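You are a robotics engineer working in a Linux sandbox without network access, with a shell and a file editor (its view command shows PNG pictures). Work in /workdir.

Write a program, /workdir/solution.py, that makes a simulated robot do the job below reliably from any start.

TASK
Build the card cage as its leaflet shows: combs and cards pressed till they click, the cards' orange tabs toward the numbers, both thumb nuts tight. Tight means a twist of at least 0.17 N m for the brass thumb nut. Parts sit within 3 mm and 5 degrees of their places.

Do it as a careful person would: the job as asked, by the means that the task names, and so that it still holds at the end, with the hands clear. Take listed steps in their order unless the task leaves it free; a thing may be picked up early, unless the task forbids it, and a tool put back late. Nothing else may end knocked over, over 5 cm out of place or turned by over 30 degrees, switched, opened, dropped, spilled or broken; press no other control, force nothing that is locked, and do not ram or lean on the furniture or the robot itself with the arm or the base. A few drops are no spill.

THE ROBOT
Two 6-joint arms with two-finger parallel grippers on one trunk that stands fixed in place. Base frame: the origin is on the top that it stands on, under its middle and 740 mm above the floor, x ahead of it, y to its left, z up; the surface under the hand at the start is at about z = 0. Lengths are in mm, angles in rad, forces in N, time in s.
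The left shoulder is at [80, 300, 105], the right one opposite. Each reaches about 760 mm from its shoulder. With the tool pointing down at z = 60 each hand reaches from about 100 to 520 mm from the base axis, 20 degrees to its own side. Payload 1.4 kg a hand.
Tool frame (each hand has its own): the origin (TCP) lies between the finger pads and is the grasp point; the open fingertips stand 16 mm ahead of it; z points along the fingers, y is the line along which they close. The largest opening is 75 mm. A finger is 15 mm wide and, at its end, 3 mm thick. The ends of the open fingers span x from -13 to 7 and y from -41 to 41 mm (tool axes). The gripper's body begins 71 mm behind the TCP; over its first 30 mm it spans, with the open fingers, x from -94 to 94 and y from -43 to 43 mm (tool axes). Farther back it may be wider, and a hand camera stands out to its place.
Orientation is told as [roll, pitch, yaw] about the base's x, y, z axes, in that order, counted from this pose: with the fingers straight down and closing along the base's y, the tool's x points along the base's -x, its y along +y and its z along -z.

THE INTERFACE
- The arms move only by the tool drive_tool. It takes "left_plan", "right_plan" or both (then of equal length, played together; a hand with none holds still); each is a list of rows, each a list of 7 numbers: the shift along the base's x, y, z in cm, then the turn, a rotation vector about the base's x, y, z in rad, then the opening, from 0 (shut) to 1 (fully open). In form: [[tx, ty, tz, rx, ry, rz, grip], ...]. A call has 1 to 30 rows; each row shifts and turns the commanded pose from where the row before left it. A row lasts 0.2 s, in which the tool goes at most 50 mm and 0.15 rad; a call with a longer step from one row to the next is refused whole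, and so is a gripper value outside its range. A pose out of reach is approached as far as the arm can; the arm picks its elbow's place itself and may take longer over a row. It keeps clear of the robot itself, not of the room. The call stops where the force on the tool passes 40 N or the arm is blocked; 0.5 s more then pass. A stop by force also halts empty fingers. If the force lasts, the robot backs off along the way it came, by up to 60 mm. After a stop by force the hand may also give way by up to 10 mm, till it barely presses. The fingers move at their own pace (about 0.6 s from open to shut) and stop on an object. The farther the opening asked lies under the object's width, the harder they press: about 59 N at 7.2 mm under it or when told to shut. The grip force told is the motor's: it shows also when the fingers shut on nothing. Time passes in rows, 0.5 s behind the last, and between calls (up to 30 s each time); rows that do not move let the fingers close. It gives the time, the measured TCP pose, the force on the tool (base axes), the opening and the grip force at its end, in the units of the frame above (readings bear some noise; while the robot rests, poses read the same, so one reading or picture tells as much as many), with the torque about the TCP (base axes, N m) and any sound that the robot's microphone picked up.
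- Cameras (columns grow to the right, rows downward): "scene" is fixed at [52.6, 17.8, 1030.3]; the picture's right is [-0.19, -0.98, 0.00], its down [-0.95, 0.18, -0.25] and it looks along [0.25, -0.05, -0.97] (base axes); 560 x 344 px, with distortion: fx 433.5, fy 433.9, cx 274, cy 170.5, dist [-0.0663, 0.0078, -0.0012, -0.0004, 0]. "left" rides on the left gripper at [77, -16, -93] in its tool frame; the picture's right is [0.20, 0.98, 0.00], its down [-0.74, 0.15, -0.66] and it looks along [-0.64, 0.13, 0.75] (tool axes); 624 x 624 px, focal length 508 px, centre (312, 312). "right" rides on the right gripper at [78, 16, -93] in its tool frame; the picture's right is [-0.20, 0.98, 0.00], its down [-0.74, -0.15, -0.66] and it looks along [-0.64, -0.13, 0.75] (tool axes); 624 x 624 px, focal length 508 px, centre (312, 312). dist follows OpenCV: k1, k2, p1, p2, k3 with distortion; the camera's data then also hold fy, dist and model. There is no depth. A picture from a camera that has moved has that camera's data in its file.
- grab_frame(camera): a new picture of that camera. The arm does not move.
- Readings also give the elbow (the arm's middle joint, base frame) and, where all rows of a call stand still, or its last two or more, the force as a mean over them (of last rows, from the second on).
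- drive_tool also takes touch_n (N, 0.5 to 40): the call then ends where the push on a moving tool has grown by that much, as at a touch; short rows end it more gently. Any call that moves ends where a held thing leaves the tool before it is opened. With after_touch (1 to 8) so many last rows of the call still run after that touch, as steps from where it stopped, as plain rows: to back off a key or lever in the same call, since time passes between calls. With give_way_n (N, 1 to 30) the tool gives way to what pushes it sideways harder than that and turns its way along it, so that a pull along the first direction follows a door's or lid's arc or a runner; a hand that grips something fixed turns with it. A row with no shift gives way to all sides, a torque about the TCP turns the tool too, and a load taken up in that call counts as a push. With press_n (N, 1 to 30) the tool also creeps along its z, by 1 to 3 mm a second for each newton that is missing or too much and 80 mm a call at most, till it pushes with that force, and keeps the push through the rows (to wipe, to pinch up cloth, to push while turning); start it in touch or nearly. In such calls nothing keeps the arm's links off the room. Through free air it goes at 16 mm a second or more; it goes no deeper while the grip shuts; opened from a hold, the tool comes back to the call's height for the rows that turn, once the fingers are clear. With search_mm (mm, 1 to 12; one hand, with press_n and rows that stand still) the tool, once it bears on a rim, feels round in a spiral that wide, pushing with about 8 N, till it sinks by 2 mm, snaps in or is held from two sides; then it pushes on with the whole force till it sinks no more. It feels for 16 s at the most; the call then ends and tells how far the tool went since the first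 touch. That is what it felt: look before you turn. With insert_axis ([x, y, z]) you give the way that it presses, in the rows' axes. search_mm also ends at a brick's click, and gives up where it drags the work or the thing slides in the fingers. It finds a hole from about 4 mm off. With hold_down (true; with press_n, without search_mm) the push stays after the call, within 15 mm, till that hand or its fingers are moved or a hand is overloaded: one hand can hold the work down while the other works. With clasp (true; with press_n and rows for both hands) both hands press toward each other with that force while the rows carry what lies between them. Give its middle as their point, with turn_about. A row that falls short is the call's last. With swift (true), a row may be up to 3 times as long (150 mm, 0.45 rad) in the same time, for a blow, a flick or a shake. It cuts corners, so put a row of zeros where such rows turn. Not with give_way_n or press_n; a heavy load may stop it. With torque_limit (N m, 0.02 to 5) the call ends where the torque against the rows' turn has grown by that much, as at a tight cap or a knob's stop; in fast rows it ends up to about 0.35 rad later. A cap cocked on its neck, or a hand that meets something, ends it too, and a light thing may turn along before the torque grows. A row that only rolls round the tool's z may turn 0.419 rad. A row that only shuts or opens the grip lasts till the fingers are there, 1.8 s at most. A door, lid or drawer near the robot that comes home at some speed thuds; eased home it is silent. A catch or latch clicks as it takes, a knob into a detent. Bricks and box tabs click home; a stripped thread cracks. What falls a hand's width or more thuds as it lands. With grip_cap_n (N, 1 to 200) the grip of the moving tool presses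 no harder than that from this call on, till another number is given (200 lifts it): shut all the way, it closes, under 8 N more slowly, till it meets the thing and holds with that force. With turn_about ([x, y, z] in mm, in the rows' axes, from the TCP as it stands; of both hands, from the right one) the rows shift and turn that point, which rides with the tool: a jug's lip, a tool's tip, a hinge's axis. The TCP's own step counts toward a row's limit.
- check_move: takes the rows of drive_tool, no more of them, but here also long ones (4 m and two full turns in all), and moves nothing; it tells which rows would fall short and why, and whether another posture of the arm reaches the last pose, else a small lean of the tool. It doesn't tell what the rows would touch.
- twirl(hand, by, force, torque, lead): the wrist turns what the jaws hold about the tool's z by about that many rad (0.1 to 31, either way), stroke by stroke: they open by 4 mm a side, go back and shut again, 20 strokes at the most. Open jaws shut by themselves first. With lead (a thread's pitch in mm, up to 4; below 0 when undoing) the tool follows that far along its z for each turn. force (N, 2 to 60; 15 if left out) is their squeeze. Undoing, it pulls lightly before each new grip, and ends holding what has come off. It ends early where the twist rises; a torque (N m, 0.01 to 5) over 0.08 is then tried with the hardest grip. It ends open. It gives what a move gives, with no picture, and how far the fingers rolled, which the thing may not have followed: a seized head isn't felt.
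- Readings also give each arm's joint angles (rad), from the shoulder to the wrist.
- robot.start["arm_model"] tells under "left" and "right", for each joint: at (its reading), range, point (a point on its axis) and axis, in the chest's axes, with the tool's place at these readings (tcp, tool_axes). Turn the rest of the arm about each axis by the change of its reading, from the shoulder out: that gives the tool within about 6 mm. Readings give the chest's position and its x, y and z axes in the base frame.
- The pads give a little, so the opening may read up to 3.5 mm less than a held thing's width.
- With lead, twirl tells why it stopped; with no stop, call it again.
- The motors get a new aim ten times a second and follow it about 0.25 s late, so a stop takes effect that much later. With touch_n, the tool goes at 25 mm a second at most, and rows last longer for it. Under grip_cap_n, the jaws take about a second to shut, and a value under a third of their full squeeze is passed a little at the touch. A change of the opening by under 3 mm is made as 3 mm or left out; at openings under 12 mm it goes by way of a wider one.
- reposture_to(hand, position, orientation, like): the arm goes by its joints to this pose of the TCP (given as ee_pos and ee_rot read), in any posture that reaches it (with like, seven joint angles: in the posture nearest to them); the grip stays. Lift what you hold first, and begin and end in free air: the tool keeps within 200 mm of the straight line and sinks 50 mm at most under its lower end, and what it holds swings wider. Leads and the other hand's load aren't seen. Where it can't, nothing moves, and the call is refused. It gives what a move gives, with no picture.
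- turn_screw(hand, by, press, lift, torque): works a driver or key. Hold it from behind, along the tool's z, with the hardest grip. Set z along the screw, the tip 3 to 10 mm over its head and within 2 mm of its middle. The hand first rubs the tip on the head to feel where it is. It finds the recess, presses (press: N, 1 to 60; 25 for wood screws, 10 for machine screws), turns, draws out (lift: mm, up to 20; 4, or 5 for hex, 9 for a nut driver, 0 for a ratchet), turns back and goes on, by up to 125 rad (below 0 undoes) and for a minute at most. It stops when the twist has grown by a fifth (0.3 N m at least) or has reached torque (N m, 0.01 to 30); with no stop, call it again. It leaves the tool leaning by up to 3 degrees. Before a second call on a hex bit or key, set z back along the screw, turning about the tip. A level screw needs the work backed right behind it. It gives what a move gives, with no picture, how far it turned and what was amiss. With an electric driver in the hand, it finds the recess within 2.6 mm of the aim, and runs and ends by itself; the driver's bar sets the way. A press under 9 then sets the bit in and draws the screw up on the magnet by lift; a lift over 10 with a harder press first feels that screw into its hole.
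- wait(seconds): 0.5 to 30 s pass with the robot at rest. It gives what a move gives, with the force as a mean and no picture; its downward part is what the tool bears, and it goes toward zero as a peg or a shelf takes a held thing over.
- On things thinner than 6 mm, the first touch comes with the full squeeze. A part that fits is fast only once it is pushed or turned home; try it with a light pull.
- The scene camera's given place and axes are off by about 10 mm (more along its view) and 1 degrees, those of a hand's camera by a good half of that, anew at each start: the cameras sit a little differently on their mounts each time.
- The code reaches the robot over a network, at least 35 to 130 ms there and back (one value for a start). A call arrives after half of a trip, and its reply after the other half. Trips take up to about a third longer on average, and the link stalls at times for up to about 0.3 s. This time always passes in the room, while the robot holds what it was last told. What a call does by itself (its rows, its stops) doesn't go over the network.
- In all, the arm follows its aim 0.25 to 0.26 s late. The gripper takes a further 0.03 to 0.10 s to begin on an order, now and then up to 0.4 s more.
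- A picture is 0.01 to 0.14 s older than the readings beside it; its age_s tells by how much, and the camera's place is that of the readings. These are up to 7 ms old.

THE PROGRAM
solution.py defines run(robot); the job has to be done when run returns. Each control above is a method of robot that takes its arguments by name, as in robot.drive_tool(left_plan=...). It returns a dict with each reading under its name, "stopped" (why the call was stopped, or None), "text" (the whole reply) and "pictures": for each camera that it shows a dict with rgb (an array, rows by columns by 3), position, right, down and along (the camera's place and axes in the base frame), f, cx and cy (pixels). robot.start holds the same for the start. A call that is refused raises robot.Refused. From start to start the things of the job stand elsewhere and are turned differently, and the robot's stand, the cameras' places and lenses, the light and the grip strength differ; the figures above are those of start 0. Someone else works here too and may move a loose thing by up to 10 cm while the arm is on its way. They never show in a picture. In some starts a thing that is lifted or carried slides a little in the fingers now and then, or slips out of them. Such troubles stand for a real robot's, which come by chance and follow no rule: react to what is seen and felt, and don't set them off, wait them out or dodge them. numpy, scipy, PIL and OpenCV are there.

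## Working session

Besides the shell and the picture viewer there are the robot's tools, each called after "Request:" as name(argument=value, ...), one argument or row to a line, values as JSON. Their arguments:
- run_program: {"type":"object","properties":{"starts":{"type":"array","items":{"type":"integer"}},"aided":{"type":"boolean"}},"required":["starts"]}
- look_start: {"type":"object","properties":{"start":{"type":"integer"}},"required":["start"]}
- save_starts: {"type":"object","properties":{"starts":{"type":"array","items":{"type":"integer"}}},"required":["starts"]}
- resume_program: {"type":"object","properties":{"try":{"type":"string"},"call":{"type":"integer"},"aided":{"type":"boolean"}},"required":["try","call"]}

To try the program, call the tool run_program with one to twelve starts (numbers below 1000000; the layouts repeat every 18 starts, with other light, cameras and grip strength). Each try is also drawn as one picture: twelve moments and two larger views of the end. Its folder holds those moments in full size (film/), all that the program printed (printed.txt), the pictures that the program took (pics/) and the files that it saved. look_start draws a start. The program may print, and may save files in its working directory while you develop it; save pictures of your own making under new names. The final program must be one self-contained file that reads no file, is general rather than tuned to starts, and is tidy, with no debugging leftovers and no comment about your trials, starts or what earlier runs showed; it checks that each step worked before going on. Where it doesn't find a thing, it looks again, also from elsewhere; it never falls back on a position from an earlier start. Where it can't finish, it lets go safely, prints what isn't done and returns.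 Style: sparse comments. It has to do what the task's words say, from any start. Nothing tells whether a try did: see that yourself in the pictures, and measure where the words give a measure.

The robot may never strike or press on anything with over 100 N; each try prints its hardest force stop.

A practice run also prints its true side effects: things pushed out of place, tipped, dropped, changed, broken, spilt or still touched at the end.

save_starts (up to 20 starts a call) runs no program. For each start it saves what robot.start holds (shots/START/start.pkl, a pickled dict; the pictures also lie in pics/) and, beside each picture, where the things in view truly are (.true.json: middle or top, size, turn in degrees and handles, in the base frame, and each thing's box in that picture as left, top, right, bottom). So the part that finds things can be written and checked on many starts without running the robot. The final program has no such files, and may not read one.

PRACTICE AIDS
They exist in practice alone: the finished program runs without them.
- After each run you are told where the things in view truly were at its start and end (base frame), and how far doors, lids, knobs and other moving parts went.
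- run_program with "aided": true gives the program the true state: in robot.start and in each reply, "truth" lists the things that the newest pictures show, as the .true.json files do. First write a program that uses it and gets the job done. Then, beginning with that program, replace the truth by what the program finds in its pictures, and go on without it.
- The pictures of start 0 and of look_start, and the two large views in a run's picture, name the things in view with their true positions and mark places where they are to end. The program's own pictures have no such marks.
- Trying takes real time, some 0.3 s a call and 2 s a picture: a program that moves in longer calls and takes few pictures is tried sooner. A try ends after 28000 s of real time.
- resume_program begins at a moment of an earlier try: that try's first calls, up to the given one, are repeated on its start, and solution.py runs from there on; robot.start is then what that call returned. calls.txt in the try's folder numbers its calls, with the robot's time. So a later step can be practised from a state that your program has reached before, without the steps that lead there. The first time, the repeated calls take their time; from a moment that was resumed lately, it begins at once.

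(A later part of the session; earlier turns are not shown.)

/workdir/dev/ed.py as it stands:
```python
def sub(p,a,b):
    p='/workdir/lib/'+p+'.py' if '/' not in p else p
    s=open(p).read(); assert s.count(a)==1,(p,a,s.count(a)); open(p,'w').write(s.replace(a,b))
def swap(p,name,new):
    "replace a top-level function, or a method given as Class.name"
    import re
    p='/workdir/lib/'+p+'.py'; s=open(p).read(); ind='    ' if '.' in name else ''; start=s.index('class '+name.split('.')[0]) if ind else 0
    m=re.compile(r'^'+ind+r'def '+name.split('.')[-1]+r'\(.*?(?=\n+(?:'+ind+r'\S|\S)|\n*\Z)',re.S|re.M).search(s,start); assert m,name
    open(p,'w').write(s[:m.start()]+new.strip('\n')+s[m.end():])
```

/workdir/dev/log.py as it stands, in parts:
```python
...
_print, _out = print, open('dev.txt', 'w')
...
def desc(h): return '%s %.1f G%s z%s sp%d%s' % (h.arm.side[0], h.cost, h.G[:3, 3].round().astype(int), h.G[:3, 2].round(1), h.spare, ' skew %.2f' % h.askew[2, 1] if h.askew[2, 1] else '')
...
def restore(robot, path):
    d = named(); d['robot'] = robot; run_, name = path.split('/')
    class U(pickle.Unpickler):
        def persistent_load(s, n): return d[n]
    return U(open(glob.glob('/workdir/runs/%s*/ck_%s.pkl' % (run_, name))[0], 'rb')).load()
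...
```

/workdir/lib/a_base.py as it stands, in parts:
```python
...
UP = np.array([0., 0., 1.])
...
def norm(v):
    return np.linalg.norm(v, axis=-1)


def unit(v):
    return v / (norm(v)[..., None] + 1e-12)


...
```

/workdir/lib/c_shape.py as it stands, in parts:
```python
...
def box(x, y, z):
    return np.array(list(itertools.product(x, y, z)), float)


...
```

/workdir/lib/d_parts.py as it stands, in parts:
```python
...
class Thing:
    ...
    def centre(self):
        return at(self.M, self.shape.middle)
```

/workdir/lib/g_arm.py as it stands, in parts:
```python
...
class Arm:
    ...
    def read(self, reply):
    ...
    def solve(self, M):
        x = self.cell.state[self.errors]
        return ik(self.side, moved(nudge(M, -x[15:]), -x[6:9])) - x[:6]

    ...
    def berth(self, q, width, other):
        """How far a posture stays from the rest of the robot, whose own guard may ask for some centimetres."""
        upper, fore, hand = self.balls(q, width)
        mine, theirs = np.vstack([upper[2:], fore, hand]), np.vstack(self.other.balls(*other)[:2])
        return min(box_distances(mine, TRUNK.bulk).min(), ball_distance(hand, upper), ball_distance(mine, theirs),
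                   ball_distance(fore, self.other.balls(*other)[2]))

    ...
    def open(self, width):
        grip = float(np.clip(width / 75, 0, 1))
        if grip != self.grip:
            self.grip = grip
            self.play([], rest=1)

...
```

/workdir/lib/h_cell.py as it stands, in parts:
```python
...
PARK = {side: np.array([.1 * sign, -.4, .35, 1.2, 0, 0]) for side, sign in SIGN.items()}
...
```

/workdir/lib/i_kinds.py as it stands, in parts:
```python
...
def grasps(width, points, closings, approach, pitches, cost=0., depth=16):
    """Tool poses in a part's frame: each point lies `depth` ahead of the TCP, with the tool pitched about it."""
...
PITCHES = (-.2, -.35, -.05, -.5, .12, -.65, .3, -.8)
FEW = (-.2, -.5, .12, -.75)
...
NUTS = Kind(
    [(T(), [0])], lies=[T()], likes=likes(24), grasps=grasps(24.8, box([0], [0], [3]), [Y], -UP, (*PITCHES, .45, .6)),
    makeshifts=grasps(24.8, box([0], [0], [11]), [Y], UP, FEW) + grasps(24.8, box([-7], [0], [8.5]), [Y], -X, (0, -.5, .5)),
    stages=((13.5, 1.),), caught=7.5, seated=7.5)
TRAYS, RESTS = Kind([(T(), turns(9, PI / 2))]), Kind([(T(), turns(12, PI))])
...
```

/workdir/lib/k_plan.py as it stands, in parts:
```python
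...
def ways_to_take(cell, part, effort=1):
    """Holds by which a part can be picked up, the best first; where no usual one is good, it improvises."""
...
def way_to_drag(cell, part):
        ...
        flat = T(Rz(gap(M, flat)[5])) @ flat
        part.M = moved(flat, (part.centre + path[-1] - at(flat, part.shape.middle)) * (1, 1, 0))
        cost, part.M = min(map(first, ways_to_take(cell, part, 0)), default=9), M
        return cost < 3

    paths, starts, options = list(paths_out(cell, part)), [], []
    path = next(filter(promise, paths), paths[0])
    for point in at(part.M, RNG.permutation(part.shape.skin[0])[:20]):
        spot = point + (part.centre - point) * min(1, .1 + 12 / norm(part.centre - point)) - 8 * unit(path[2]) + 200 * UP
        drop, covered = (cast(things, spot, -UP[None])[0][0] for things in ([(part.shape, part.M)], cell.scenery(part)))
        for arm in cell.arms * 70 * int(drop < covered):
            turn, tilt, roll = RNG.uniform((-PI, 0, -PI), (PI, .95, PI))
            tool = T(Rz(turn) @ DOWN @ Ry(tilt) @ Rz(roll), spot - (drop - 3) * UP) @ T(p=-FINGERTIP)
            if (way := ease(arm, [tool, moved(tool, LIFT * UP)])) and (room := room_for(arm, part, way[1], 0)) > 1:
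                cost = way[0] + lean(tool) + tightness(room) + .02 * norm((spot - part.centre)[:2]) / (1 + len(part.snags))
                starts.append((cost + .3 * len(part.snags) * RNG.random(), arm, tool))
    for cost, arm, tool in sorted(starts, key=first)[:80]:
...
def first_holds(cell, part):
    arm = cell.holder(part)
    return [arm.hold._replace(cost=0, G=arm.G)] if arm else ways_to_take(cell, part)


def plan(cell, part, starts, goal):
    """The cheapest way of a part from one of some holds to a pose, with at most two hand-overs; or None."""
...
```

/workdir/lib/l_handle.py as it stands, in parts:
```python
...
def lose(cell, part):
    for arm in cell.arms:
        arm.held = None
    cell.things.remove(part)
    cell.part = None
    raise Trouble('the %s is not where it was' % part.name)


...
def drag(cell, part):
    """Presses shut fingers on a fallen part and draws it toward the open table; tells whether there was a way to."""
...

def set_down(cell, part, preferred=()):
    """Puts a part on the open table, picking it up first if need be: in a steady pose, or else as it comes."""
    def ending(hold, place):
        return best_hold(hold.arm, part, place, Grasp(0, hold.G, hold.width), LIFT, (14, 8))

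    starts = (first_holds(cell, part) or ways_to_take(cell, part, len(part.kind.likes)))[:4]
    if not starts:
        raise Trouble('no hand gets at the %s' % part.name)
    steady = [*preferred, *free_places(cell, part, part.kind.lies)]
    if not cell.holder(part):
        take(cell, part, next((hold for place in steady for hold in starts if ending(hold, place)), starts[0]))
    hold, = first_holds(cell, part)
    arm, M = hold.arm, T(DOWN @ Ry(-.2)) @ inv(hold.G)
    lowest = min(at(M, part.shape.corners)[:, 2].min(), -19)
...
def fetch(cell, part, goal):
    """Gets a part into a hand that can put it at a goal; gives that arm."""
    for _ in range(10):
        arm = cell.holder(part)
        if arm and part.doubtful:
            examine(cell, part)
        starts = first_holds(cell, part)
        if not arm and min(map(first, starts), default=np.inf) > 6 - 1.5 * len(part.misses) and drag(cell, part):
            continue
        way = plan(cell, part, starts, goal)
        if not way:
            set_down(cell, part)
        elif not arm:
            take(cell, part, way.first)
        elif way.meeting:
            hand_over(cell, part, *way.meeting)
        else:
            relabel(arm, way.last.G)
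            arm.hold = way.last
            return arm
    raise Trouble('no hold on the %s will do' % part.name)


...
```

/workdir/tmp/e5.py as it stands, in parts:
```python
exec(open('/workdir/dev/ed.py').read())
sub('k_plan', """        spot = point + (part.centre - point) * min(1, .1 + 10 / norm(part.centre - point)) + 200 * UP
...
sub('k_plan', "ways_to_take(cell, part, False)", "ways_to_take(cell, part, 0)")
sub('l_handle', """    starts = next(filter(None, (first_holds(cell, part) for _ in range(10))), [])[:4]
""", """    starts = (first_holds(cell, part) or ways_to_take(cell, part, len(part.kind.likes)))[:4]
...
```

```bash
cd /workdir && cat lib/m_job.py; cat dev/log.py dev/nt.py dev/drop.py dev/dog.py dev/m7.py dev/fallen.py
```

```text
# ---------------------------------------------------------------- the job

FORCES = (10, 16, 22, 26, 30, 34, 37, 40, 46)
TIGHT, LEAD = .3, .8


def offset(part, goal):
    """How far a part is beside a goal, and how far above it."""
    d = at(inv(goal) @ part.M, part.kind.points) - part.kind.points
    return norm(d[:, :2]).max(), d[:, 2].mean()


def seated(part, goal):
    """Whether a part is home in its seat; counts it as the likeness nearest to it."""
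    part.M = min((part.M @ like for like in part.kind.likes), key=lambda M: norm(gap(M, goal)[3:]))
    beside, above = offset(part, goal)
    upright = part.M[:3, 2] @ goal[:3, 2] > np.cos(.1)
    return beside < 3 and above < part.kind.seated and upright and part.clicked >= part.kind.clicks


def second_eye(cell, arm, part, goal, tools):
    """Sets the other arm's camera to watch a part and its seat from the side; gives the arms that see them."""
    corners, mine = box(*zip(part.shape.low, part.shape.high)), arm.camera(arm.q)[:3, 2]
    points = np.vstack([at(part.M, corners), at(goal, corners[1::2]), at(cell.cage.M, box((-48, 48), (-108, 108), [36]))])
    aimed = cell.aim(arm.other, points, 200, lambda C, q: 2 * abs(C[:3, 2] @ mine), ignore=[part],
                     passing=[arm.solve(tool) for tool in tools])
    return [arm.other, arm] if aimed else [arm]


def follow(cell, eyes):
    if not locate(cell, *eyes):
        raise Trouble('the %s is not to be seen in the hand' % cell.part.name)


def line_up(cell, eyes, goal, within):
    arm = eyes[-1]
    for k in range(7):
        beside, above = offset(arm.held, goal)
        if beside < within * (1 + k / 8) and abs(above) < 2.2:
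            return
        arm.glide(goal @ arm.G, 4, **({'touch_n': 10} if above > 5 else {}))
        arm.settle(goal @ arm.G, .6, at(inv(arm.G), arm.held.kind.points), 3)
        follow(cell, eyes)
    raise Trouble('the %s does not line up' % arm.held.name)


def enter(cell, eyes, goal):
    """Lowers a held part into its seat, centring it again where it meets a rim; tells whether it got in."""
    arm, part, misses = eyes[-1], cell.part, 0
    for _ in range(8):
        height = max(-3, offset(part, goal)[1] - 32)
        arm.glide(moved(goal, height * UP) @ arm.G, 2.5, touch_n=8)
        follow(cell, eyes)
        beside, above = offset(part, goal)
        if above > part.kind.caught or beside > part.kind.play:
            misses += 1
            if misses == 3:
                return False
            arm.settle(moved(goal, (above - .3) * UP) @ arm.G, .5, at(inv(arm.G), part.kind.points), 3)
        elif above < 7.5:
            break
    return offset(part, goal)[1] < part.kind.caught


def press(cell, arm):
    """Pushes a held part down ever harder, till it clicks; a slanting grip would cock it, so that only starts it."""
    part = arm.held
    for force in FORCES[:1] if lean(arm.tool) > .55 else FORCES:
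        if part.clicked or arm.push(force, at(part.M, np.mean(part.kind.points, 0)))['stopped']:
            break


def release(cell, eyes, goal):
    """Lets go of the part in work and looks where it stays."""
    arm, part = eyes[-1], cell.part
    relax(arm)
    let_go(arm, arm.hold.spare)
    views, others = [cell.observe(eye) for eye in eyes], cell.scenery(part)
    poses = [goal] + [moved(goal, max(0, offset(part, goal)[1]) * UP)] * (not part.clicked)
    part.M = max(poses, key=lambda M: np.subtract(*tally(part.shape, M, views, others)))
    for doubt in (spread(1.5, .015), spread(4, .08)):
        cell.focus(part, doubt)
        if any([cell.sight(view, part) for view in views]) or part.clicked:
            return
    lose(cell, part)





def insert(cell, arm, goal):
    """Carries a held part to its seat, puts it in, lets go and checks it."""
    part, kind = arm.held, arm.held.kind
    hover = moved(goal, (kind.stages[0][0] + 10) * UP)
    arm.other.park()
    arm.other.open(75)
    arm.move(arm.solve(hover @ arm.G))
    eyes = second_eye(cell, arm, part, goal, [goal @ arm.G, back(goal @ arm.G, APPROACH)])
    cell.focus(part, SLID)
    follow(cell, eyes)
    if not ease(arm, [goal @ arm.G, hover @ arm.G], 0) or room_for(arm, part, [arm.solve(moved(goal, 2 * UP) @ arm.G)], arm.width) < .5:
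        raise Trouble('the %s has slid in the fingers' % part.name)
    for attempt in range(4):
        aim = moved(goal, RNG.normal(0, .3 * attempt, 3) * (1, 1, 0))
        for height, within in kind.stages[-1 if attempt else 0:]:
            line_up(cell, eyes, moved(aim, height * UP), within)
        if enter(cell, eyes, aim):
            break
        arm.glide(moved(arm.tool, 5 * UP), 3)
    else:
        raise Trouble('the %s does not go in' % part.name)
    if kind.clicks:
        press(cell, arm)
    else:
        relax(arm, 7)
    release(cell, eyes, goal)


def stroke(arm, nut, holds, hard):
    """Grips a nut and turns it: briskly under a light grip, or slowly to the full twist. Tells if the twist ended it."""
    G = holds[0].G
    arm.settle(nut.M @ G, 1)
    arm.shut(200 if hard else 12)
    if not gripping(arm, holds[0]):
        raise Trouble('the fingers missed the nut')
    start, span = arm.tool @ inv(G), (len(holds) - 1) * 2 * PI / 48
    angles = np.linspace(0, min(span, .6), 30) if hard else np.linspace(0, span, len(holds))
    qs = [arm.solve(moved(start, -(LEAD * a / 2 / PI + .5) * UP) @ T(Rz(-a)) @ G) for a in angles]
    ended = arm.play(qs, torque_limit=TIGHT if hard else .12)['stopped'] or hard and arm.torque @ UP > TIGHT
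    arm.open(holds[0].width + 10)
    return bool(ended)


def tighten(cell, nut, goal):
    """Runs a nut down its stud till it is snug, and then tightens it till it twice withstands the full twist."""
    nut.M = moved(goal, offset(nut, goal)[1] * UP)
    holds = turning_holds(cell, nut)
    arm, ended = holds[0].arm, 0
    arm.hold = holds[0]
    arm.other.park()
    arm.open(holds[0].width + 12)
    arm.move(arm.solve(back(nut.M @ holds[0].G, APPROACH)))
    cell.observe(arm)
    arm.glide(back(nut.M @ holds[0].G, 18))
    for k in range(30 + 600 // len(holds)):
        if k % 3 == 0 or ended == 1:
            cell.focus(nut, spread([.5, .5, 1.5], .005))
            watch(cell, arm)
            nut.M = moved(goal, max(0, offset(nut, goal)[1]) * UP)
        ended = ended + 1 if stroke(arm, nut, holds, ended > 0) else 0
        if ended == 3:
            break
        behind = [hold for hold in holds if gap(arm.tool, nut.M @ hold.G)[5] < .05]
        arm.play([arm.solve(nut.M @ hold.G) for hold in holds[len(behind) - 1::-1]])
    withdraw(arm, APPROACH)
    if ended < 3 or offset(nut, goal)[1] > 2.5:
        raise Trouble('the nut does not get tight')


def choose(cell, spares, goals):
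    """The one of some like parts that had best go in first."""
    def cost(order):
        places, total = [part.M for part in order], 0
        for part, goal in zip(order, goals):
            way = plan(cell, part, first_holds(cell, part), goal)
            total, part.M = total + (way.cost if way else 20), goal
        for part, M in zip(order, places):
            part.M = M
        return total

    known = [part for part in spares if part in cell.things]
    return min(itertools.permutations(known), key=cost)[0] if len(known) > 1 else (known or spares)[0]


def rescue_nuts(cell):
    """Moves nuts into the open that the growing cage would shut in."""
    for nut in [thing for thing in cell.things if thing.kind is NUTS]:
        if nut.hemmed is None:
            nut.hemmed = hemmed_in(cell, nut)
        if nut.hemmed > 3 and any(hold.cost < nut.hemmed - 1 for hold in first_holds(cell, nut)):
            set_down(cell, nut)


def persist(cell, action, attempts=7):
    for left in range(attempts)[::-1]:
        try:
            return action()
        except (Trouble, cell.robot.Refused) as trouble:
            recover(cell)
            if not left:
                raise Trouble(trouble) from None
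            print('trying again:', trouble)


def fit(cell, part, goal):
    """Gets a part into its seat, from wherever it is."""
    if part not in cell.things:
        seek(cell, part)
        if seated(part, goal):
            return
    insert(cell, fetch(cell, part, goal), goal)
    if not seated(part, goal):
        raise Trouble('the %s is not home yet' % part.name)


def do_step(cell, parts, k):
    name, shape, kind, seat = STEPS[k]
    if kind in (COMBS, CARD_KIND):
        with contextlib.suppress(Trouble):
            persist(cell, lambda: rescue_nuts(cell), 3)
    goals = [cell.cage.M @ step[3] for step in STEPS[k:] if step[0] == name]
    part = choose(cell, [part for part in parts if part.name == name and not part.done], goals)
    persist(cell, lambda: fit(cell, part, goals[0]))
    if kind is NUTS:
        persist(cell, lambda: tighten(cell, part, goals[0]), 3)
    part.M, part.done, cell.part = goals[0], True, None
    if kind is COMBS:
        cell.things.remove(part)
        cell.cage.shape = cell.cage.shape.joined(shape, seat)


def run(robot):
    cell, k = Cell(robot), 0
    try:
        parts = explore(cell)
        for k in range(len(STEPS)):
            do_step(cell, parts, k)
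    except (Trouble, robot.Refused) as trouble:
        print('Stopped: %s. Not done: %s.' % (trouble, ', '.join(step[0] for step in STEPS[k:])))
    for arm in cell.arms:
        with contextlib.suppress(Trouble, robot.Refused):
            if arm.held:
                set_down(cell, arm.held, [arm.held.home])
        with contextlib.suppress(Trouble, robot.Refused):
            arm.park()


DEBUG = False
import os, pickle, time, traceback, glob, sys
LOG = []
T0 = time.time()
_call, _look = Arm.call, Arm.look
_print, _out = print, open('dev.txt', 'w')
def say(*a, **k): _print(*a, **k, file=_out, flush=True)
def print(*a, **k): say('PRINT', *a, **k); _print(*a, **k)
def call(self, control, **kw):
    r = _call(self, control, **kw)
    c = self.cell
    c.truth = r.get('truth') or getattr(c, 'truth', None)
    c.n = getattr(c, 'n', 0) + 1
    c.t = r['time']
    extra = [l for l in r['text'].split('\n') if l and 'joints allow' not in l and not l.startswith(('left_', 'right_', 'time', 'chest', 'stops so far'))]
    if extra or r['stopped']: say('   [%d] %s %s' % (c.n, self.side, control), [e[:150] for e in extra] or r['stopped'], self.force)
    return r
def look(self):
    got = {}
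    robot = self.cell.robot
    class R:
        def __getattr__(s, k): return getattr(robot, k)
        def grab_frame(s, **kw):
            got['r'] = robot.grab_frame(**kw); return got['r']
    self.cell.robot = R()
    snap_log()
    before = self.reading
    try: v = _look(self)
    finally: self.cell.robot = robot
    if os.environ.get('X') or DEBUG: say('    look gap', self.side, dd(self.reading, before), [k for k in got['r'] if k not in ('pictures', 'truth')][:30] if len(LOG) < 1 else '')
    c = self.cell
    c.n = getattr(c, 'n', 0) + 1
    c.truth = got['r'].get('truth') or getattr(c, 'truth', None)
    if got['r'].get('heard'): say('   heard in look', got['r']['heard'])
    pic = dict(v.picture); pic['rgb'] = None
    LOG.append(dict(side=self.side, pic=pic, view=v, cell=c, n=c.n, q=self.q.copy(), width=self.width, truth=got['r'].get('truth'), held=self.held and self.held.name))
    v.index = len(LOG) - 1
    return v
def name_of(shape):
    for k, s in list(CARD.items()) + list(globals().items()):
        if s is shape and k not in ('shape', 's'): return k
    return 'CAGE'
def snap_log():
    if LOG and 'view' in LOG[-1]:
        e = LOG[-1]; v, c = e.pop('view'), e.pop('cell')
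        e.update(C=v.C, white=np.array(v.white), covers=[(name_of(s), M) for s, M in v.covers], things=[(name_of(t.shape), t.M.copy(), t is c.part) for t in c.things], combs=(len(c.cage.shape.bulk) - len(CAGE.bulk)) if c.cage else 0)
_play = Arm.play
def play(self, *a, **k):
    snap_log(); return _play(self, *a, **k)
Arm.call, Arm.look, Arm.play = call, look, play
def save_log():
    snap_log(); pickle.dump(LOG, open('log.pkl', 'wb')); say('real time %.0f cpu %.0f' % (time.time() - T0, time.process_time()))
np.set_printoptions(precision=2, suppress=True, linewidth=200)
def dd(A, B): return gap(A, B) * [1, 1, 1, 57.3, 57.3, 57.3]
WORD = {'red card': 'power', 'black card': 'processor', 'green card': 'memory', 'blue card': 'video', 'yellow card': 'sound', 'white card': 'port', 'nut': 'brass'}
def tru(cell, *words):
    for t in getattr(cell, 'truth', None) or []:
        if any(WORD.get(w, w) in t['name'] for w in words) and (not cell.part or norm(cell.part.centre - t['centre']) < 150): say('      truth', t['name'], t['centre'], t['yaw'], t['tilt'])
_sight = Cell.sight
def sight(self, view, thing, *a, **k):
    M = thing.M; fit = _sight(self, view, thing, *a, **k)
    if thing is not self.cage or not self.part:
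        g = getattr(self, 'goal', None); near = g is not None and thing is self.part and norm(g[:2, 3] - thing.M[:2, 3]) < 25
        say('  pic %d [%d] %s %s' % (view.index, self.n, view.arm.side, thing.name), fit and '%d/%d %s' % (fit.found, fit.count, dd(fit.M, M).round(1)),
            'cage' if getattr(view, 'anchor', None) is not None else '', 'err %s' % dd(thing.M, g).round(1) if near else '')
    return fit
Cell.sight = sight
_refine = refine
def refine(shape, M, *a, **k):
    share, N = _refine(shape, M, *a, **k); say('    refine', name_of(shape), at(N, shape.middle).round(), 'tilt %.0f share %.2f' % (np.degrees(np.arccos(N[2, 2])), share)); return share, N
_hunt = hunt
def hunt(cell, part, views, low, high, *a):
    t = time.process_time(); q, M0 = _hunt(cell, part, views, low, high, *a); M = T() if M0 is None else M0
    tr = {tuple(x['centre']): x['tilt'] for e in LOG[-len(views):] for x in e['truth'] or [] if WORD.get(part.name, part.name) in x['name'] and not any(norm(o.centre - x['centre']) < 22 for o in cell.things if o.name == part.name)}
    say('  HUNT', part.name, 'views', views[0].index, views[-1].index, 'patch', *low.round(), *high.round(), '-> %.2f' % q, at(M, part.shape.middle).round(), 'tilt %.0f' % np.degrees(np.arccos(M[2, 2])), 'truth', tr, 'cpu %.0f' % (time.process_time() - t))
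    return q, M0
_wtd = way_to_drag
def way_to_drag(cell, part):
    t = time.process_time(); w = _wtd(cell, part); say('  DRAG', part.name, part.centre.round(), w and (w[0].side, at(w[1][0], FINGERTIP).round(), w[1][0][:3, 2].round(1), [gap(M, w[1][0])[:2].round().astype(int).tolist() for M in w[1][::-4][::-1]]), 'cpu %.0f' % (time.process_time() - t)); return w
_push = Arm.push
def push(self, force, point):
    r = _push(self, force, point); g = getattr(self.cell, 'goal', None)
    say('    push', force, 'F', self.force, 'T', self.torque, self.held and g is not None and dd(self.held.M, g).round(1)); return r
Arm.push = push
def desc(h): return '%s %.1f G%s z%s sp%d%s' % (h.arm.side[0], h.cost, h.G[:3, 3].round().astype(int), h.G[:3, 2].round(1), h.spare, ' skew %.2f' % h.askew[2, 1] if h.askew[2, 1] else '')
def traced(name):
    f = globals()[name]
    def g(cell, *a, **k):
        say('>', name, '[%d] t=%.0f real=%.0f' % (getattr(cell, 'n', 0), getattr(cell, 't', 0), time.time() - T0), *[desc(x) if isinstance(x, Hold) else '%s %s' % (x.name, x.M is not None and x.centre.round()) if isinstance(x, Thing) else x.side if isinstance(x, Arm) else '' for x in a])
        if name in ('fit', 'tighten'): cell.goal = a[1]
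        try: r = f(cell, *a, **k)
        except Trouble as e: say('<', name, 'TROUBLE', e); raise
        finally:
            if name in ('take', 'insert', 'hand_over', 'enter', 'set_down', 'tighten', 'reach_for') and cell.part:
                say('<', name, 'widths', [x.width for x in cell.arms], cell.part.centre.round(1)); tru(cell, cell.part.name)
        return r
    globals()[name] = g
for _n in ('fit', 'take', 'hand_over', 'set_down', 'insert', 'enter', 'press', 'seek', 'recover', 'tighten', 'reach_for', 'lose', 'drag', 'examine'): traced(_n)
_stroke = stroke
def stroke(arm, nut, holds, hard):
    r = _stroke(arm, nut, holds, hard)
    if hard or r: say('  stroke', hard, r, dd(arm.tool, nut.M @ holds[0].G), [t['yaw'] for t in arm.cell.truth or [] if 'brass' in t['name']])
    return r
def named():
    d = {k: v for k, v in globals().items() if isinstance(v, (Shape, Kind, type))}; d.update({'CARD ' + k: v for k, v in CARD.items()}); return d
def checkpoint(cell, parts, k):
    ids = {id(v): n for n, v in named().items()}; ids[id(cell.robot)] = 'robot'
    class P(pickle.Pickler):
        def persistent_id(s, o): return ids.get(id(o))
    P(open('ck_%s.pkl' % k, 'wb')).dump((cell, parts)); say('CHECKPOINT', k, 'call', cell.n, 'time', cell.t); save_log()
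def restore(robot, path):
    d = named(); d['robot'] = robot; run_, name = path.split('/')
    class U(pickle.Unpickler):
        def persistent_load(s, n): return d[n]
    return U(open(glob.glob('/workdir/runs/%s*/ck_%s.pkl' % (run_, name))[0], 'rb')).load()
RESUME = None; Shape.sheen = 0.
_run, _Cell, _explore, _do_step = run, Cell, explore, do_step
def explore(cell):
    parts = _explore(cell); checkpoint(cell, parts, -1); return parts
def do_step(cell, parts, k):
    if k < sum(p.done for p in parts): return
    _do_step(cell, parts, k); checkpoint(cell, parts, k)
def run(robot):
    global explore
    if RESUME:
        c, parts = restore(robot, RESUME)
        def init(cell, robot):
            cell.__dict__.update(c.__dict__)
            for arm in cell.arms: arm.cell = cell
            for thing in cell.things + parts:
                for k, v in vars(Thing('', NUT)).items(): vars(thing).setdefault(k, v)
        Cell.__init__ = init
        def explore(cell): return parts
    try: _run(robot)
    except Exception: say(traceback.format_exc()); _print(traceback.format_exc()[-600:])
    finally: save_log()
def tighten(cell, nut, goal): pass
# drops each part once on its way (practice only)
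DROP = dict(rng=np.random.default_rng(int(time.time() * 1000) % 100000 + os.getpid()), armed=None, odds=1.)
_take, _move = take, Arm.move
def take(cell, part, hold):
    _take(cell, part, hold)
    if not getattr(part, 'dropped', 0) and DROP['rng'].random() < DROP['odds']: DROP['armed'] = part
    part.dropped = 1
def dropping_play(self, qs, rest=0, free=False, **options):
    part = DROP['armed']
    if not (free and part and self.held is part): return play(self, qs, rest, free, **options)
    DROP['armed'] = None
    k = DROP['rng'].integers(1, len(qs) + 1)
    poses = [self.reading] + [fk(self.side, q) for q in qs[:k + 2]]
    rows = [[*(d[:3] / 10), *d[3:], 0. if i < k - 1 else min(1, (self.width + 14) / 75)] for i, d in enumerate(map(gap, poses[1:], poses))]
    for i in range(0, len(rows), 30): self.call('drive_tool', **{self.side + '_plan': np.array(rows[i:i + 30], float).tolist()})
    part.M = self.pose(qs[k - 1]) @ inv(self.G); M = part.M
    self.glide(moved(self.tool, 25 * UP)) if ease(self, [moved(self.tool, 25 * UP)]) else None
    self.shut(); part.M = M
    say('DROPPED', part.name, 'row', k, 'of', len(qs), part.centre.round())
    raise Trouble('dropped')
Arm.play = dropping_play
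def tighten(cell, nut, goal): pass
_rescue = rescue_nuts
def rescue_nuts(cell):
    DROP['odds'], odds = 0, DROP['odds']
    try: _rescue(cell)
    finally:
        DROP['odds'] = odds
        for p in cell.things: p.dropped = 0


import os as _os, threading as _threading
_dog = _threading.Timer(LIMIT, _os._exit, [3]); _dog.daemon = True; _dog.start()
exec(open('/workdir/dev/fallen.py').read())
c,parts=restore(None,'043_start57/11')
for p in parts: p.misses=[]
for a in c.arms: a.q=PARK[a.side].copy(); a.width=75
p=min((p for p in parts if p.name=='nut'),key=lambda p:p.centre[0])
t=time.time(); W=ways_to_take(c,p,24); _print(len(W),'%.1fs'%(time.time()-t))
for h in W[:8]: _print(desc(h), round(h.arm.berth(h.arm.solve(p.M@h.G@h.askew),h.width+h.spare,(PARK['left'],75))))
t=time.time(); w=way_to_drag(c,p); _print('%.1fs'%(time.time()-t))
"cases of fallen parts from harness runs: cases(runs) yields (label, cell, part)"
import sys, re, os
os.chdir('/workdir/tmp')
exec(open('/workdir/dev/dv.py').read()); exec(open('/workdir/dev/log.py').read()); say=_print
KINDS={id(s):(n,k) for n,s,k,_ in STEPS}
def shape_of(name): return CARD.get(name) or globals().get(name)
def cases(runs):
  for run in runs:
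    L=pickle.load(open(f'/workdir/runs/{run}/log.pkl','rb')); lines=open(f'/workdir/runs/{run}/dev.txt').read().split('\n'); seen=[]
    ck=sorted(glob.glob(f'/workdir/runs/{run}/ck_*.pkl'))[0].split('ck_')[1][:-4]
    for i,l in enumerate(lines):
        m=re.match(r'  HUNT (.*?) views \d+ (\d+) .*-> (\S+) \[(.*?)\]',l)
        if not m or not re.match(r'> (take|drag|set_down)',lines[i+1]): continue
        name,idx,cen=m[1],int(m[2])+1,np.array(m[4].split(),float)
        if idx>=len(L) or any(n==name and norm(cen-c)<6 for n,c in seen): continue
        seen.append((name,cen))
        c,parts=restore(None,run+'/'+ck); e=L[idx]; c.things=[]; c.part=None; c.unseen=[]
        for a in c.arms: a.q=PARK[a.side].copy(); a.held=None
        for n,M,w in e['things']:
            if n=='CAGE':
                s=CAGE
                for x in (PIN_X,-PIN_X)[:e.get('combs',0)]: s=s.joined(COMB,T(p=[x,0,0]))
                c.cage=c.add(Thing('cage',s,M))
            else:
                s=shape_of(n); nm,k=KINDS.get(id(s),('stand' if s in(HOLDER,PEG) else n.lower(),None)); c.add(Thing(nm,s,M,k))
        mine=[t for t in c.things if t.name==name]
        if not mine: continue
        p=min(mine,key=lambda t:norm(t.centre-cen))
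        if norm(p.centre-cen)>15: continue
        goal=[c.cage.M@s[3] for s in STEPS if s[0]==name][-1]
        yield '%s %d %s %s tilt %.0f'%(run,idx,name,p.centre.round().astype(int),np.degrees(np.arccos(abs(p.M[2,1])))),c,p,goal
```

```bash
cd /workdir && cat lib/c_shape.py lib/d_parts.py; sed -n 210,226p lib/g_arm.py
```

```text
# ---------------------------------------------------------------- shapes

def box(x, y, z):
    return np.array(list(itertools.product(x, y, z)), float)


def rod(x, y, r, z, n=24):
    turns = (np.arange(n) + .5) * 2 * PI / n
    return np.array([[x + r * np.cos(a), y + r * np.sin(a), h] for a in turns for h in z])


def hole(x, y, z, r, colour, n=10):
    """Outline points of a dark hole in a face that looks up (z above 0) or down."""
    turns = np.arange(n) * 2 * PI / n
    return [[x + r * c, y + r * s, z, -s, c, 0, 0, 0, 1 if z > 0 else -1, -c, -s, 0, CODE[colour], CODE['other']]
            for c, s in zip(np.cos(turns), np.sin(turns))]


class Shape:
    """Convex solids (corners, colour), points along their edges, and boxes that enclose them.

    A face loses its colour where the cosine of the viewing angle is below `sheen`.
    """

    def __init__(self, solids, marks=(), step=3., bulk=None, sheen=0.):
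        self.solids, self.sheen = solids, sheen
        self.corners = np.vstack([V for V, _ in solids])
        self.low, self.high = self.corners.min(0), self.corners.max(0)
        self.middle = (self.low + self.high) / 2
        self.bulk = [(T(p=(V.min(0) + V.max(0)) / 2), np.ptp(V, axis=0) / 2) for V in bulk or [self.corners]]
        self.parts, rows = [], list(marks)
        for V, colour in solids:
            hull, code = ConvexHull(V), CODE.get(colour, HIDDEN)
            self.parts.append((np.unique(hull.equations.round(5), axis=0), code, V.mean(0), norm(V - V.mean(0)).max()))
            for i, k in np.ndindex(hull.neighbors.shape if colour not in (None, 'grey') else (0, 0)):
                n1, n2 = hull.equations[[i, hull.neighbors[i, k]], :3]
                if hull.neighbors[i, k] > i and n1 @ n2 < .9995:
                    a, b = V[np.delete(hull.simplices[i], k)]
                    n = max(1, int(norm(b - a) / step))
                    rows += [[*(a + (b - a) * (m + .5) / n), *unit(b - a), *n1, *n2, code, NOTHING] for m in range(n)]
        rows = np.array(rows).reshape(-1, 14)
        self.P, self.tangent, self.n1, self.n2 = (rows[:, k:k + 3] for k in (0, 3, 6, 9))
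        self.inside, self.outside = rows[:, 12].astype(int), rows[:, 13].astype(int)

    def joined(self, other, M):
        """This shape with another one fixed to it at M."""
        shape = Shape(self.solids + [(at(M, V), colour) for V, colour in other.solids], step=4)
        shape.bulk = self.bulk + [(M @ N, half) for N, half in other.bulk]
        return shape

    def balls(self):
        """Points along the edges of the enclosing box, as balls of no radius."""
        rim = box(*[np.linspace(a, b, int((b - a) / 7) + 2) for a, b in zip(self.low, self.high)])
        rim = rim[((rim == self.low) | (rim == self.high)).sum(1) >= 2]
        return np.c_[rim, np.zeros(len(rim))]

    def skin(self):
        """Points on the faces, their normals scaled to the area that each counts for, and their colours."""
        main, rows = self.solids[0][1], []
        body = np.vstack([V for V, colour in self.solids if colour == main])
        for V, colour, n in [(body, main, 58)] + [(V, colour, 3) for V, colour in self.solids if colour != main]:
            areas = np.ptp(V, axis=0).prod() / np.ptp(V, axis=0)
            areas *= 1 if V is body else 500 / areas.sum()
            for axis, sign in itertools.product(range(3), (1, -1)):
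                k = np.arange(round(n * areas[axis] / areas.sum()) + (V is body)) + .5
                aims = V.min(0) + np.ptp(V, axis=0) * np.insert(np.c_[k / len(k), k * .618 % 1], axis, .5, 1)
                normal = sign * np.eye(3)[axis]
                eye = self.middle + 5000 * normal
                far, code = self.cast(eye, unit(aims - eye))
                rows += [[*(eye + t * unit(aim - eye)), *normal * areas[axis] / len(k), CODE[colour]]
                         for t, aim in zip(far[code == CODE[colour]], aims[code == CODE[colour]])]
        rows = np.float32(rows)
        return rows[:, :3], rows[:, 3:6], rows[:, 6].astype(int)

    def contains(self, X):
        return np.any([(X @ E[:, :3].T + E[:, 3]).max(1) < 0 for E, code, _, _ in self.parts if code != HIDDEN], 0)

    def cast(self, eye, D):
        """Distance along each ray to the first solid, and that solid's colour."""
        far, colour = np.full(len(D), np.inf), np.full(len(D), NOTHING)
        for E, code, centre, radius in self.parts:
            near = np.nonzero((centre - eye) @ (centre - eye) - (D @ (centre - eye)) ** 2 < radius ** 2)[0]
            if len(near):
                rate = D[near] @ E[:, :3].T
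                t = -(E[:, :3] @ eye + E[:, 3]) / np.where(np.abs(rate) < 1e-9, 1e-9, rate)
                enter, leave = np.where(rate < 0, t, 0).max(1), np.where(rate >= 0, t, np.inf).min(1)
                hit = (enter < leave) & (enter < far[near])
                far[near[hit]], colour[near[hit]] = enter[hit], code
        return far, colour


# The cage's frame lies on its board, with slot 1 toward +y and the numbers toward -x.
# A part's frame lies at the middle of its underside and is turned as in the finished cage.
BOARD, PITCH, PIN_X, PIN_Y, STUD_Y, STUD_TOP = 11.6, 28., 41., 101., 124., 86.
CARDS = ['red', 'black', 'green', 'green', 'blue', 'yellow', 'white']


def cage_shape():
    sockets = [box((-33.2, 25.3), (k * PITCH - 4.4, k * PITCH + 4.4), (0, 12)) for k in range(-3, 4)]
    pins = [rod(x, y, 1.6, (0, 11), 4) for x in (PIN_X, -PIN_X) for y in (PIN_Y, -PIN_Y)]
    studs, feet = ([rod(0, y, r, z, 8) for y in (STUD_Y, -STUD_Y)] for r, z in ((2.2, (0, STUD_TOP)), (6, (-6, 0))))
    board, spacer = (box((-51.8, 51.8), (-111.9, 111.9), z) for z in ((-1.06, 0), (-6, -1.06)))
    plate = box((-62, 62), (-138, 138), (-BOARD, -6))
    solids = [(board, 'green')] + [(V, 'grey') for V in [plate] + studs] + [(V, 'black') for V in [spacer] + sockets]
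    return Shape(solids + [(V, None) for V in pins + feet], step=4,
                 bulk=[plate, np.vstack([board, spacer]), np.vstack(sockets)] + pins + studs + feet)


def comb_shape():
    solids = [box((-6, 6), (-106.1, 106.1), (0, 8.1))]
    slits = [-97.3] + [k * PITCH for k in range(-3, 4)] + [97.3]
    for a, b in zip(slits, slits[1:]):
        solids.append(np.vstack([box((-6, 6), (a + 1.2, b - 1.2), (8, 31.1)), box((-6, 6), (a + 3.8, b - 3.8), [35.2])]))
    holes = [mark for y in (PIN_Y, -PIN_Y) for z in (0, 8.1) for mark in hole(0, y, z, 1.9, 'cream')]
    return Shape([(V, 'cream') for V in solids], holes, 2.5)


def card_shape(colour):
    """A card. Its contacts and chips give no clean edges, but they tell which way round it lies."""
    faces = [(box((-43.7, 43.7), (-.8, .8), (7.3, 63)), colour), (box((-43.8, -34.2), (-2, 2), (55, 63.1)), 'orange')]
    contacts = box((-30, 22), (-.8, .8), (0, 7.3))
    chips = [(box(x, (-3.5, -.8), z), 'black') for x in ((-25, -7), (8, 23)) for z in ((16, 23), (29, 36))]
    shape = Shape(faces + [(contacts, 'other'), (box((-30, 30), (-3.5, -.8), (14, 44)), None)], step=2)
    shape.skin = Shape(faces + [(contacts, 'brass')] + chips).skin
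    return shape


def holder_shape():
    solids = [box((-37.7, 37.7), (-8.7, 8.7), (-5, 7))] + [box((28 * s, 37.7 * s), (-8.7, 8.7), (7, 20)) for s in (1, -1)]
    return Shape([(V, 'black') for V in solids], bulk=solids)


def bar_shape():
    V = np.vstack([box((-10, 10), (-132, 132), (0, 8.2)), box((-8, 8), (-134.1, 134.1), (0, 8.2))])
    return Shape([(V, 'red')], hole(0, STUD_Y, 8.2, 2.7, 'red') + hole(0, -STUD_Y, 8.2, 2.7, 'red'), sheen=.17)


def finger_solids():
    """The finger on the tool's +y side, its pad at y = 0."""
    levels = [box(x, y, [z]) for x, y, z in (((-6, 7.1), (-.3, 2.7), 16), ((-28.9, 7.1), (0, 7.5), -10.5),
                                             ((-51, 7.1), (2.3, 17.7), -35), ((-82, 7.1), (3, 30), -60))]
    return [(np.vstack(pair), None) for pair in zip(levels, levels[1:])]


def finger_outline(width):
    """The edges of both fingers that the hand's camera sees against the background."""
    corners = np.array([[-50.95, 2.31, -35], [-6.05, -.29, 14.98], [7.11, -.29, 16], [7.11, 2.74, 16],
                        [7.05, 7.5, -10.54], [7.1, 17.66, -35]]) + [0, width / 2, 0]
    outward = np.array([[0, -1, 0], [0, -1, 0], [0, 0, 1], [0, 1, 0], [0, 1, 0]])
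    marks = [[*(a + (b - a) * (k + 1) / (n + 1)) * flip, *unit(b - a) * flip, .64, 0, -.75, *out * flip, CODE['black'], 0]
             for flip in ([1, 1, 1], [1, -1, 1])
             for a, b, out, n in zip(corners, corners[1:], outward, (40, 5, 2, 12, 24)) for k in range(n)]
    return Shape([(box((-1, 1), (-1, 1), (-1, 1)), None)], marks)


CAGE, COMB, BAR, HOLDER = cage_shape(), comb_shape(), bar_shape(), holder_shape()
CARD = {colour: card_shape(colour) for colour in CARDS}
PILLAR = Shape([(rod(0, 0, 7.45, (0, 68.3)), 'brass')], hole(0, 0, 68.3, 2.5, 'brass'), 2)
PEG = Shape([(rod(0, 0, 12.9, (-4, 0)), 'black'), (rod(0, 0, 2, (0, 13), 4), None)],
            bulk=[box((-12, 12), (-12, 12), (-4, 0)), box((-2, 2), (-2, 2), (0, 13))])
NUT = Shape([(rod(0, 0, 12.55, (3.9, 13), 36), 'brass'), (rod(0, 0, 7.05, (0, 3.9), 18), 'brass')],
            hole(0, 0, 13, 2.6, 'brass') + hole(0, 0, 0, 2.6, 'brass'), 2)
LEAFLET = Shape([(np.array([[x, y, z] for y in (-210, 210) for x, z in ((-96, 0), (96, 0), (0, 265))]), 'paper')], step=8)
LEAFLET.bulk = [(T(Ry(s * .348), [-s * 29, 0, 126]), np.array([20, 210, 141.])) for s in (1, -1)]
LEAFLET_FOOT = Shape([(box((-6, 6), (-210, 210), (0, 1)), 'paper')])
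BOARD_TOP = Shape([(box((-52, 52), (-112, 112), (-1, 0)), 'green')])
BOUNDS = [box((-900, 600), (-900, -368.5), (-20, 1500)), box((320, 600), (-900, 1200), (-20, 1500)),
          box((-160, 600), (485, 1200), (-20, 275))]
BENCH = Shape([(V, None) for V in BOUNDS], bulk=BOUNDS)
TRAY = Shape([(box((-45, 45), (-45, 45), (0, 22)), 'red')], step=4)
REST = Shape([(box((-16, 16), (-5, 5), (0, 9)), 'black')], step=2)
FINGER = Shape(finger_solids())
PALM = Shape([(box((-100, 8), (-50, 50), (-100, -60)), None), (box((-84, -4), (-40, 40), (-200, -100)), None)])
CAMERA = Shape([(box((50, 115), (-40, 40), (-135, -70)), None), (box((-4, 60), (-14, 14), (-135, -100)), None)])
LINK = Shape([(box((-45, 45), (-45, 45), (-45, 305)), None)])
STANDS = [box((15, 105), (y - 45, y + 45), (0, 70)) for y in (300, -300)]
STANDS += [box((20, 100), (y - 102, y + 102), (0, 4)) for y in (300, -300)]
STANDS += [box((-90, 42), (-48, 48), (0, 40)), box((-70, 15), (-28, 28), (0, 900))]
TRUNK = Shape([(V, None) for V in STANDS], bulk=STANDS)
MIRROR = np.diag([1., -1, 1, 1])


def hand_covers(tool, width):
    apart = T(p=[0, width / 2, 0])
    return [(FINGER, tool @ apart), (FINGER, tool @ MIRROR @ apart), (PALM, tool)]


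def link_cover(a, b):
    along = unit(b - a)
    across = unit(np.cross(along, UP + [1e-6, 0, 0]))
    return LINK, T(np.array([across, np.cross(along, across), along]).T, a)


def finger_balls():
    balls = []
    for z in (14.5, 11, 7, 3, -2, -8, -15, -23, -33, -45, -59):
        r = np.interp(-z, (-16, 10.5, 35, 60), (1.5, 3.8, 8.9, 15))
        back = np.interp(-z, (-16, 35, 71), (-6, -51, -94))
        balls += [[x, r, z, r] for x in np.linspace(7.1 - r, back + r, int((7 - back) / (1.6 * r + 1.5)) + 1)]
    return np.array(balls)


FINGER_BALLS = finger_balls()
HAND_BALLS = np.array([[x, y, -82, 15] for x in (-80, -56, -32, -8) for y in (-32, -11, 11, 32)]
                      + [[-44, 0, z, 34] for z in (-110, -135, -160)] + [[-78, 0, -108, 20]]
                      + [[x, 0, -122 + x / 4, 13] for x in (-5, 15, 35, 55)]
                      + [[84, y, -101, 29] for y in (14, -14)], float)


def hand_balls(width):
    finger = FINGER_BALLS + [0, width / 2, 0, 0]
    return np.vstack([finger, finger * [1, -1, 1, 1], HAND_BALLS])


class Thing:
    """Something in the room. What has to be looked for has a kind."""

    def __init__(self, name, shape, M=None, kind=None):
        self.name, self.shape, self.M, self.kind = name, shape, M, kind
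        self.home, self.hemmed, self.misses, self.snags = None, None, [], []
        self.fresh = self.doubtful = self.clicked = self.done = False

    @property
    def centre(self):
        return at(self.M, self.shape.middle)

            for some in (qs[2::5], qs):
                away = norm(np.array([self.pose(q)[:3, 3] for q in some]).reshape(-1, 1, 3) - tips)
                need = np.minimum(want, (margins + want * away[..., None] / (120, 70)).min(1))
                if (self.clearance(some, load=self.load, floor=55) < need).any():
                    return False
            return True

        detours = [[self.solve(moved(self.pose(q), [-retreat, 0, tips[:, 2].max() + rise - tip[2]])) for q, tip in zip(ends, tips)]
                   for rise, retreat in sorted(itertools.product((10, 35, 60, 90), (0, 50, 110)), key=sum) if self.held]
        detours += [ends + by * np.array([0, -1, .3, .5, 0, 0]) for by in (.15, .3, .55)]
        ways = [ends] + [[ends[0], *np.clip(corners, LOW + .05, HIGH - .05), goal] for corners in detours]
        for want, tries in ((30, 0), (23, 500), (14, 500)):
            way = next((way for way in ways if all(map(free, way, way[1:]))), None)
            if way is not None or (way := wander(ends, free, tries)):
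                return way
        raise NoWay('no free way')
```

```bash
cd /workdir && cat > tmp/e1.py <<'EOF'
exec(open('/workdir/dev/ed.py').read())
sub('k_plan', " - 8 * unit(path[2]) + 200 * UP", " + 200 * UP")
sub('i_kinds', "(*PITCHES, .45, .6)),\n    makeshifts=grasps(24.8, box([0], [0], [11]), [Y], UP, FEW)", "(*PITCHES, .45, .6)),\n    makeshifts=grasps(24.8, box([0], [0], [3, 5]), [Y], -UP, (-.2, .7, .76, .85))[1:]\n    + grasps(24.8, box([0], [0], [11]), [Y], UP, FEW)")
EOF
python3 tmp/e1.py && ./mk && cat > dev/m9.py <<'EOF'
exec(open('/workdir/dev/fallen.py').read())
c,parts=restore(None,'043_start57/11')
for p in parts: p.misses=[]
for a in c.arms: a.q=PARK[a.side].copy(); a.width=75
p=min((p for p in parts if p.name=='nut'),key=lambda p:p.centre[0])
t=time.time(); W=ways_to_take(c,p); _print(p.centre, len(W),'%.1fs'%(time.time()-t))
for h in W[:8]: _print(desc(h), round(h.arm.berth(h.arm.solve(p.M@h.G@h.askew),h.width+h.spare,(PARK['left'],75))))
for t in c.things:
    if norm(t.centre-p.centre)<200: _print(t.name,t.centre.round())
c,parts=restore(None,'043_start57/-1')
for p in parts: p.misses=[]
for a in c.arms: a.q=PARK[a.side].copy(); a.width=75
p=min((p for p in parts if p.name=='nut'),key=lambda p:p.centre[0])
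t=time.time(); W=ways_to_take(c,p); _print(p.centre, len(W),'%.1fs'%(time.time()-t))
for h in W[:8]: _print(desc(h))
for t in c.things:
    if norm(t.centre-p.centre)<200: _print(t.name,t.centre.round())
EOF
timeout 300 python3 dev/m9.py; grep -n "brass" runs/043_start57/*.txt | head -20
```

```text
[ 144.42 -399.6     6.37] 1 2.4s
r 5.2 G[ 8  8 21] z[-0.5 -0.5 -0.7] sp24 20
stand [ 310. -343.   12.]
stand [ 311. -296.   12.]
stand [ 197. -220.    8.]
stand [ 197. -277.   11.]
nut [ 144. -400.    6.]
[ 144.42 -399.6     6.37] 0 2.8s
red card [ 310. -345.   36.]
stand [ 310. -344.   12.]
white card [ 311. -300.   36.]
stand [ 311. -299.   12.]
pillar [ 198. -222.   38.]
stand [ 198. -222.    8.]
pillar [ 196. -272.   38.]
stand [ 196. -272.    9.]
nut [ 144. -400.    6.]
runs/043_start57/dev.txt:778:      truth brass thumb nut [152.0, -397.0, 7.0] 18.0 9
runs/043_start57/dev.txt:781:      truth brass thumb nut [154.0, -397.0, 42.0] 18.0 10
runs/043_start57/dev.txt:785:      truth brass thumb nut [186.0, -102.0, 7.0] 103.0 0
runs/043_start57/dev.txt:791:      truth brass thumb nut [187.0, -101.0, 7.0] 103.0 0
runs/043_start57/dev.txt:794:      truth brass thumb nut [186.0, -101.0, 44.0] 103.0 0
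runs/043_start57/dev.txt:805:      truth brass thumb nut [318.0, 64.0, 100.0] 133.0 0
runs/043_start57/dev.txt:811:      truth brass thumb nut [318.0, 64.0, 100.0] 132.0 0
runs/043_start57/dev.txt:820:      truth brass thumb nut [411.0, -352.0, 7.0] -139.0 0
runs/043_start57/dev.txt:823:      truth brass thumb nut [410.0, -351.0, 44.0] -139.0 0
runs/043_start57/dev.txt:836:      truth brass thumb nut [318.0, -184.0, 100.0] -94.0 0
runs/043_start57/dev.txt:844:      truth brass thumb nut [318.0, -184.0, 100.0] -93.0 0
```

```bash
cd /workdir && cat > tmp/e1.py <<'EOF'
exec(open('/workdir/dev/ed.py').read())
sub('l_handle', """        starts = first_holds(cell, part)
        if not arm and min(map(first, starts), default=np.inf) > 6 - 1.5 * len(part.misses) and drag(cell, part):
            continue
        way = plan(cell, part, starts, goal)
        if not way:
            set_down(cell, part)
""", """        starts, dear = first_holds(cell, part), 6 - 1.5 * len(part.misses)
        if part.kind is NUTS:  # it tips over when dragged
            starts, dear = starts or ways_to_take(cell, part, len(NUTS.likes)), np.inf
        if not arm and all(hold.cost > dear for hold in starts) and drag(cell, part):
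            continue
        way = plan(cell, part, starts, goal)
        if not way:
            set_down(cell, part, starts)
""")
sub('l_handle', "def set_down(cell, part, preferred=()):", "def set_down(cell, part, starts, preferred=()):")
sub('l_handle', "starts = (first_holds(cell, part) or ways_to_take(cell, part, len(part.kind.likes)))[:4]", "starts = (starts or ways_to_take(cell, part, 2))[:4]")
sub('m_job', """        if nut.hemmed > 3 and any(hold.cost < nut.hemmed - 1 for hold in first_holds(cell, nut)):
            set_down(cell, nut)""", """        if nut.hemmed > 3 and (starts := [hold for hold in first_holds(cell, nut) if hold.cost < nut.hemmed - 1]):
            set_down(cell, nut, starts)""")
sub('m_job', "set_down(cell, arm.held, [arm.held.home])", "set_down(cell, arm.held, first_holds(cell, arm.held), [arm.held.home])")
sub('m_job', "    lose(cell, part)\n\n\n\n\n\ndef insert", "    lose(cell, part)\n\n\ndef insert")
EOF
python3 tmp/e1.py && LIMIT=2400 ./mk dev/log.py dev/nt.py
```

```text
(no output)
```

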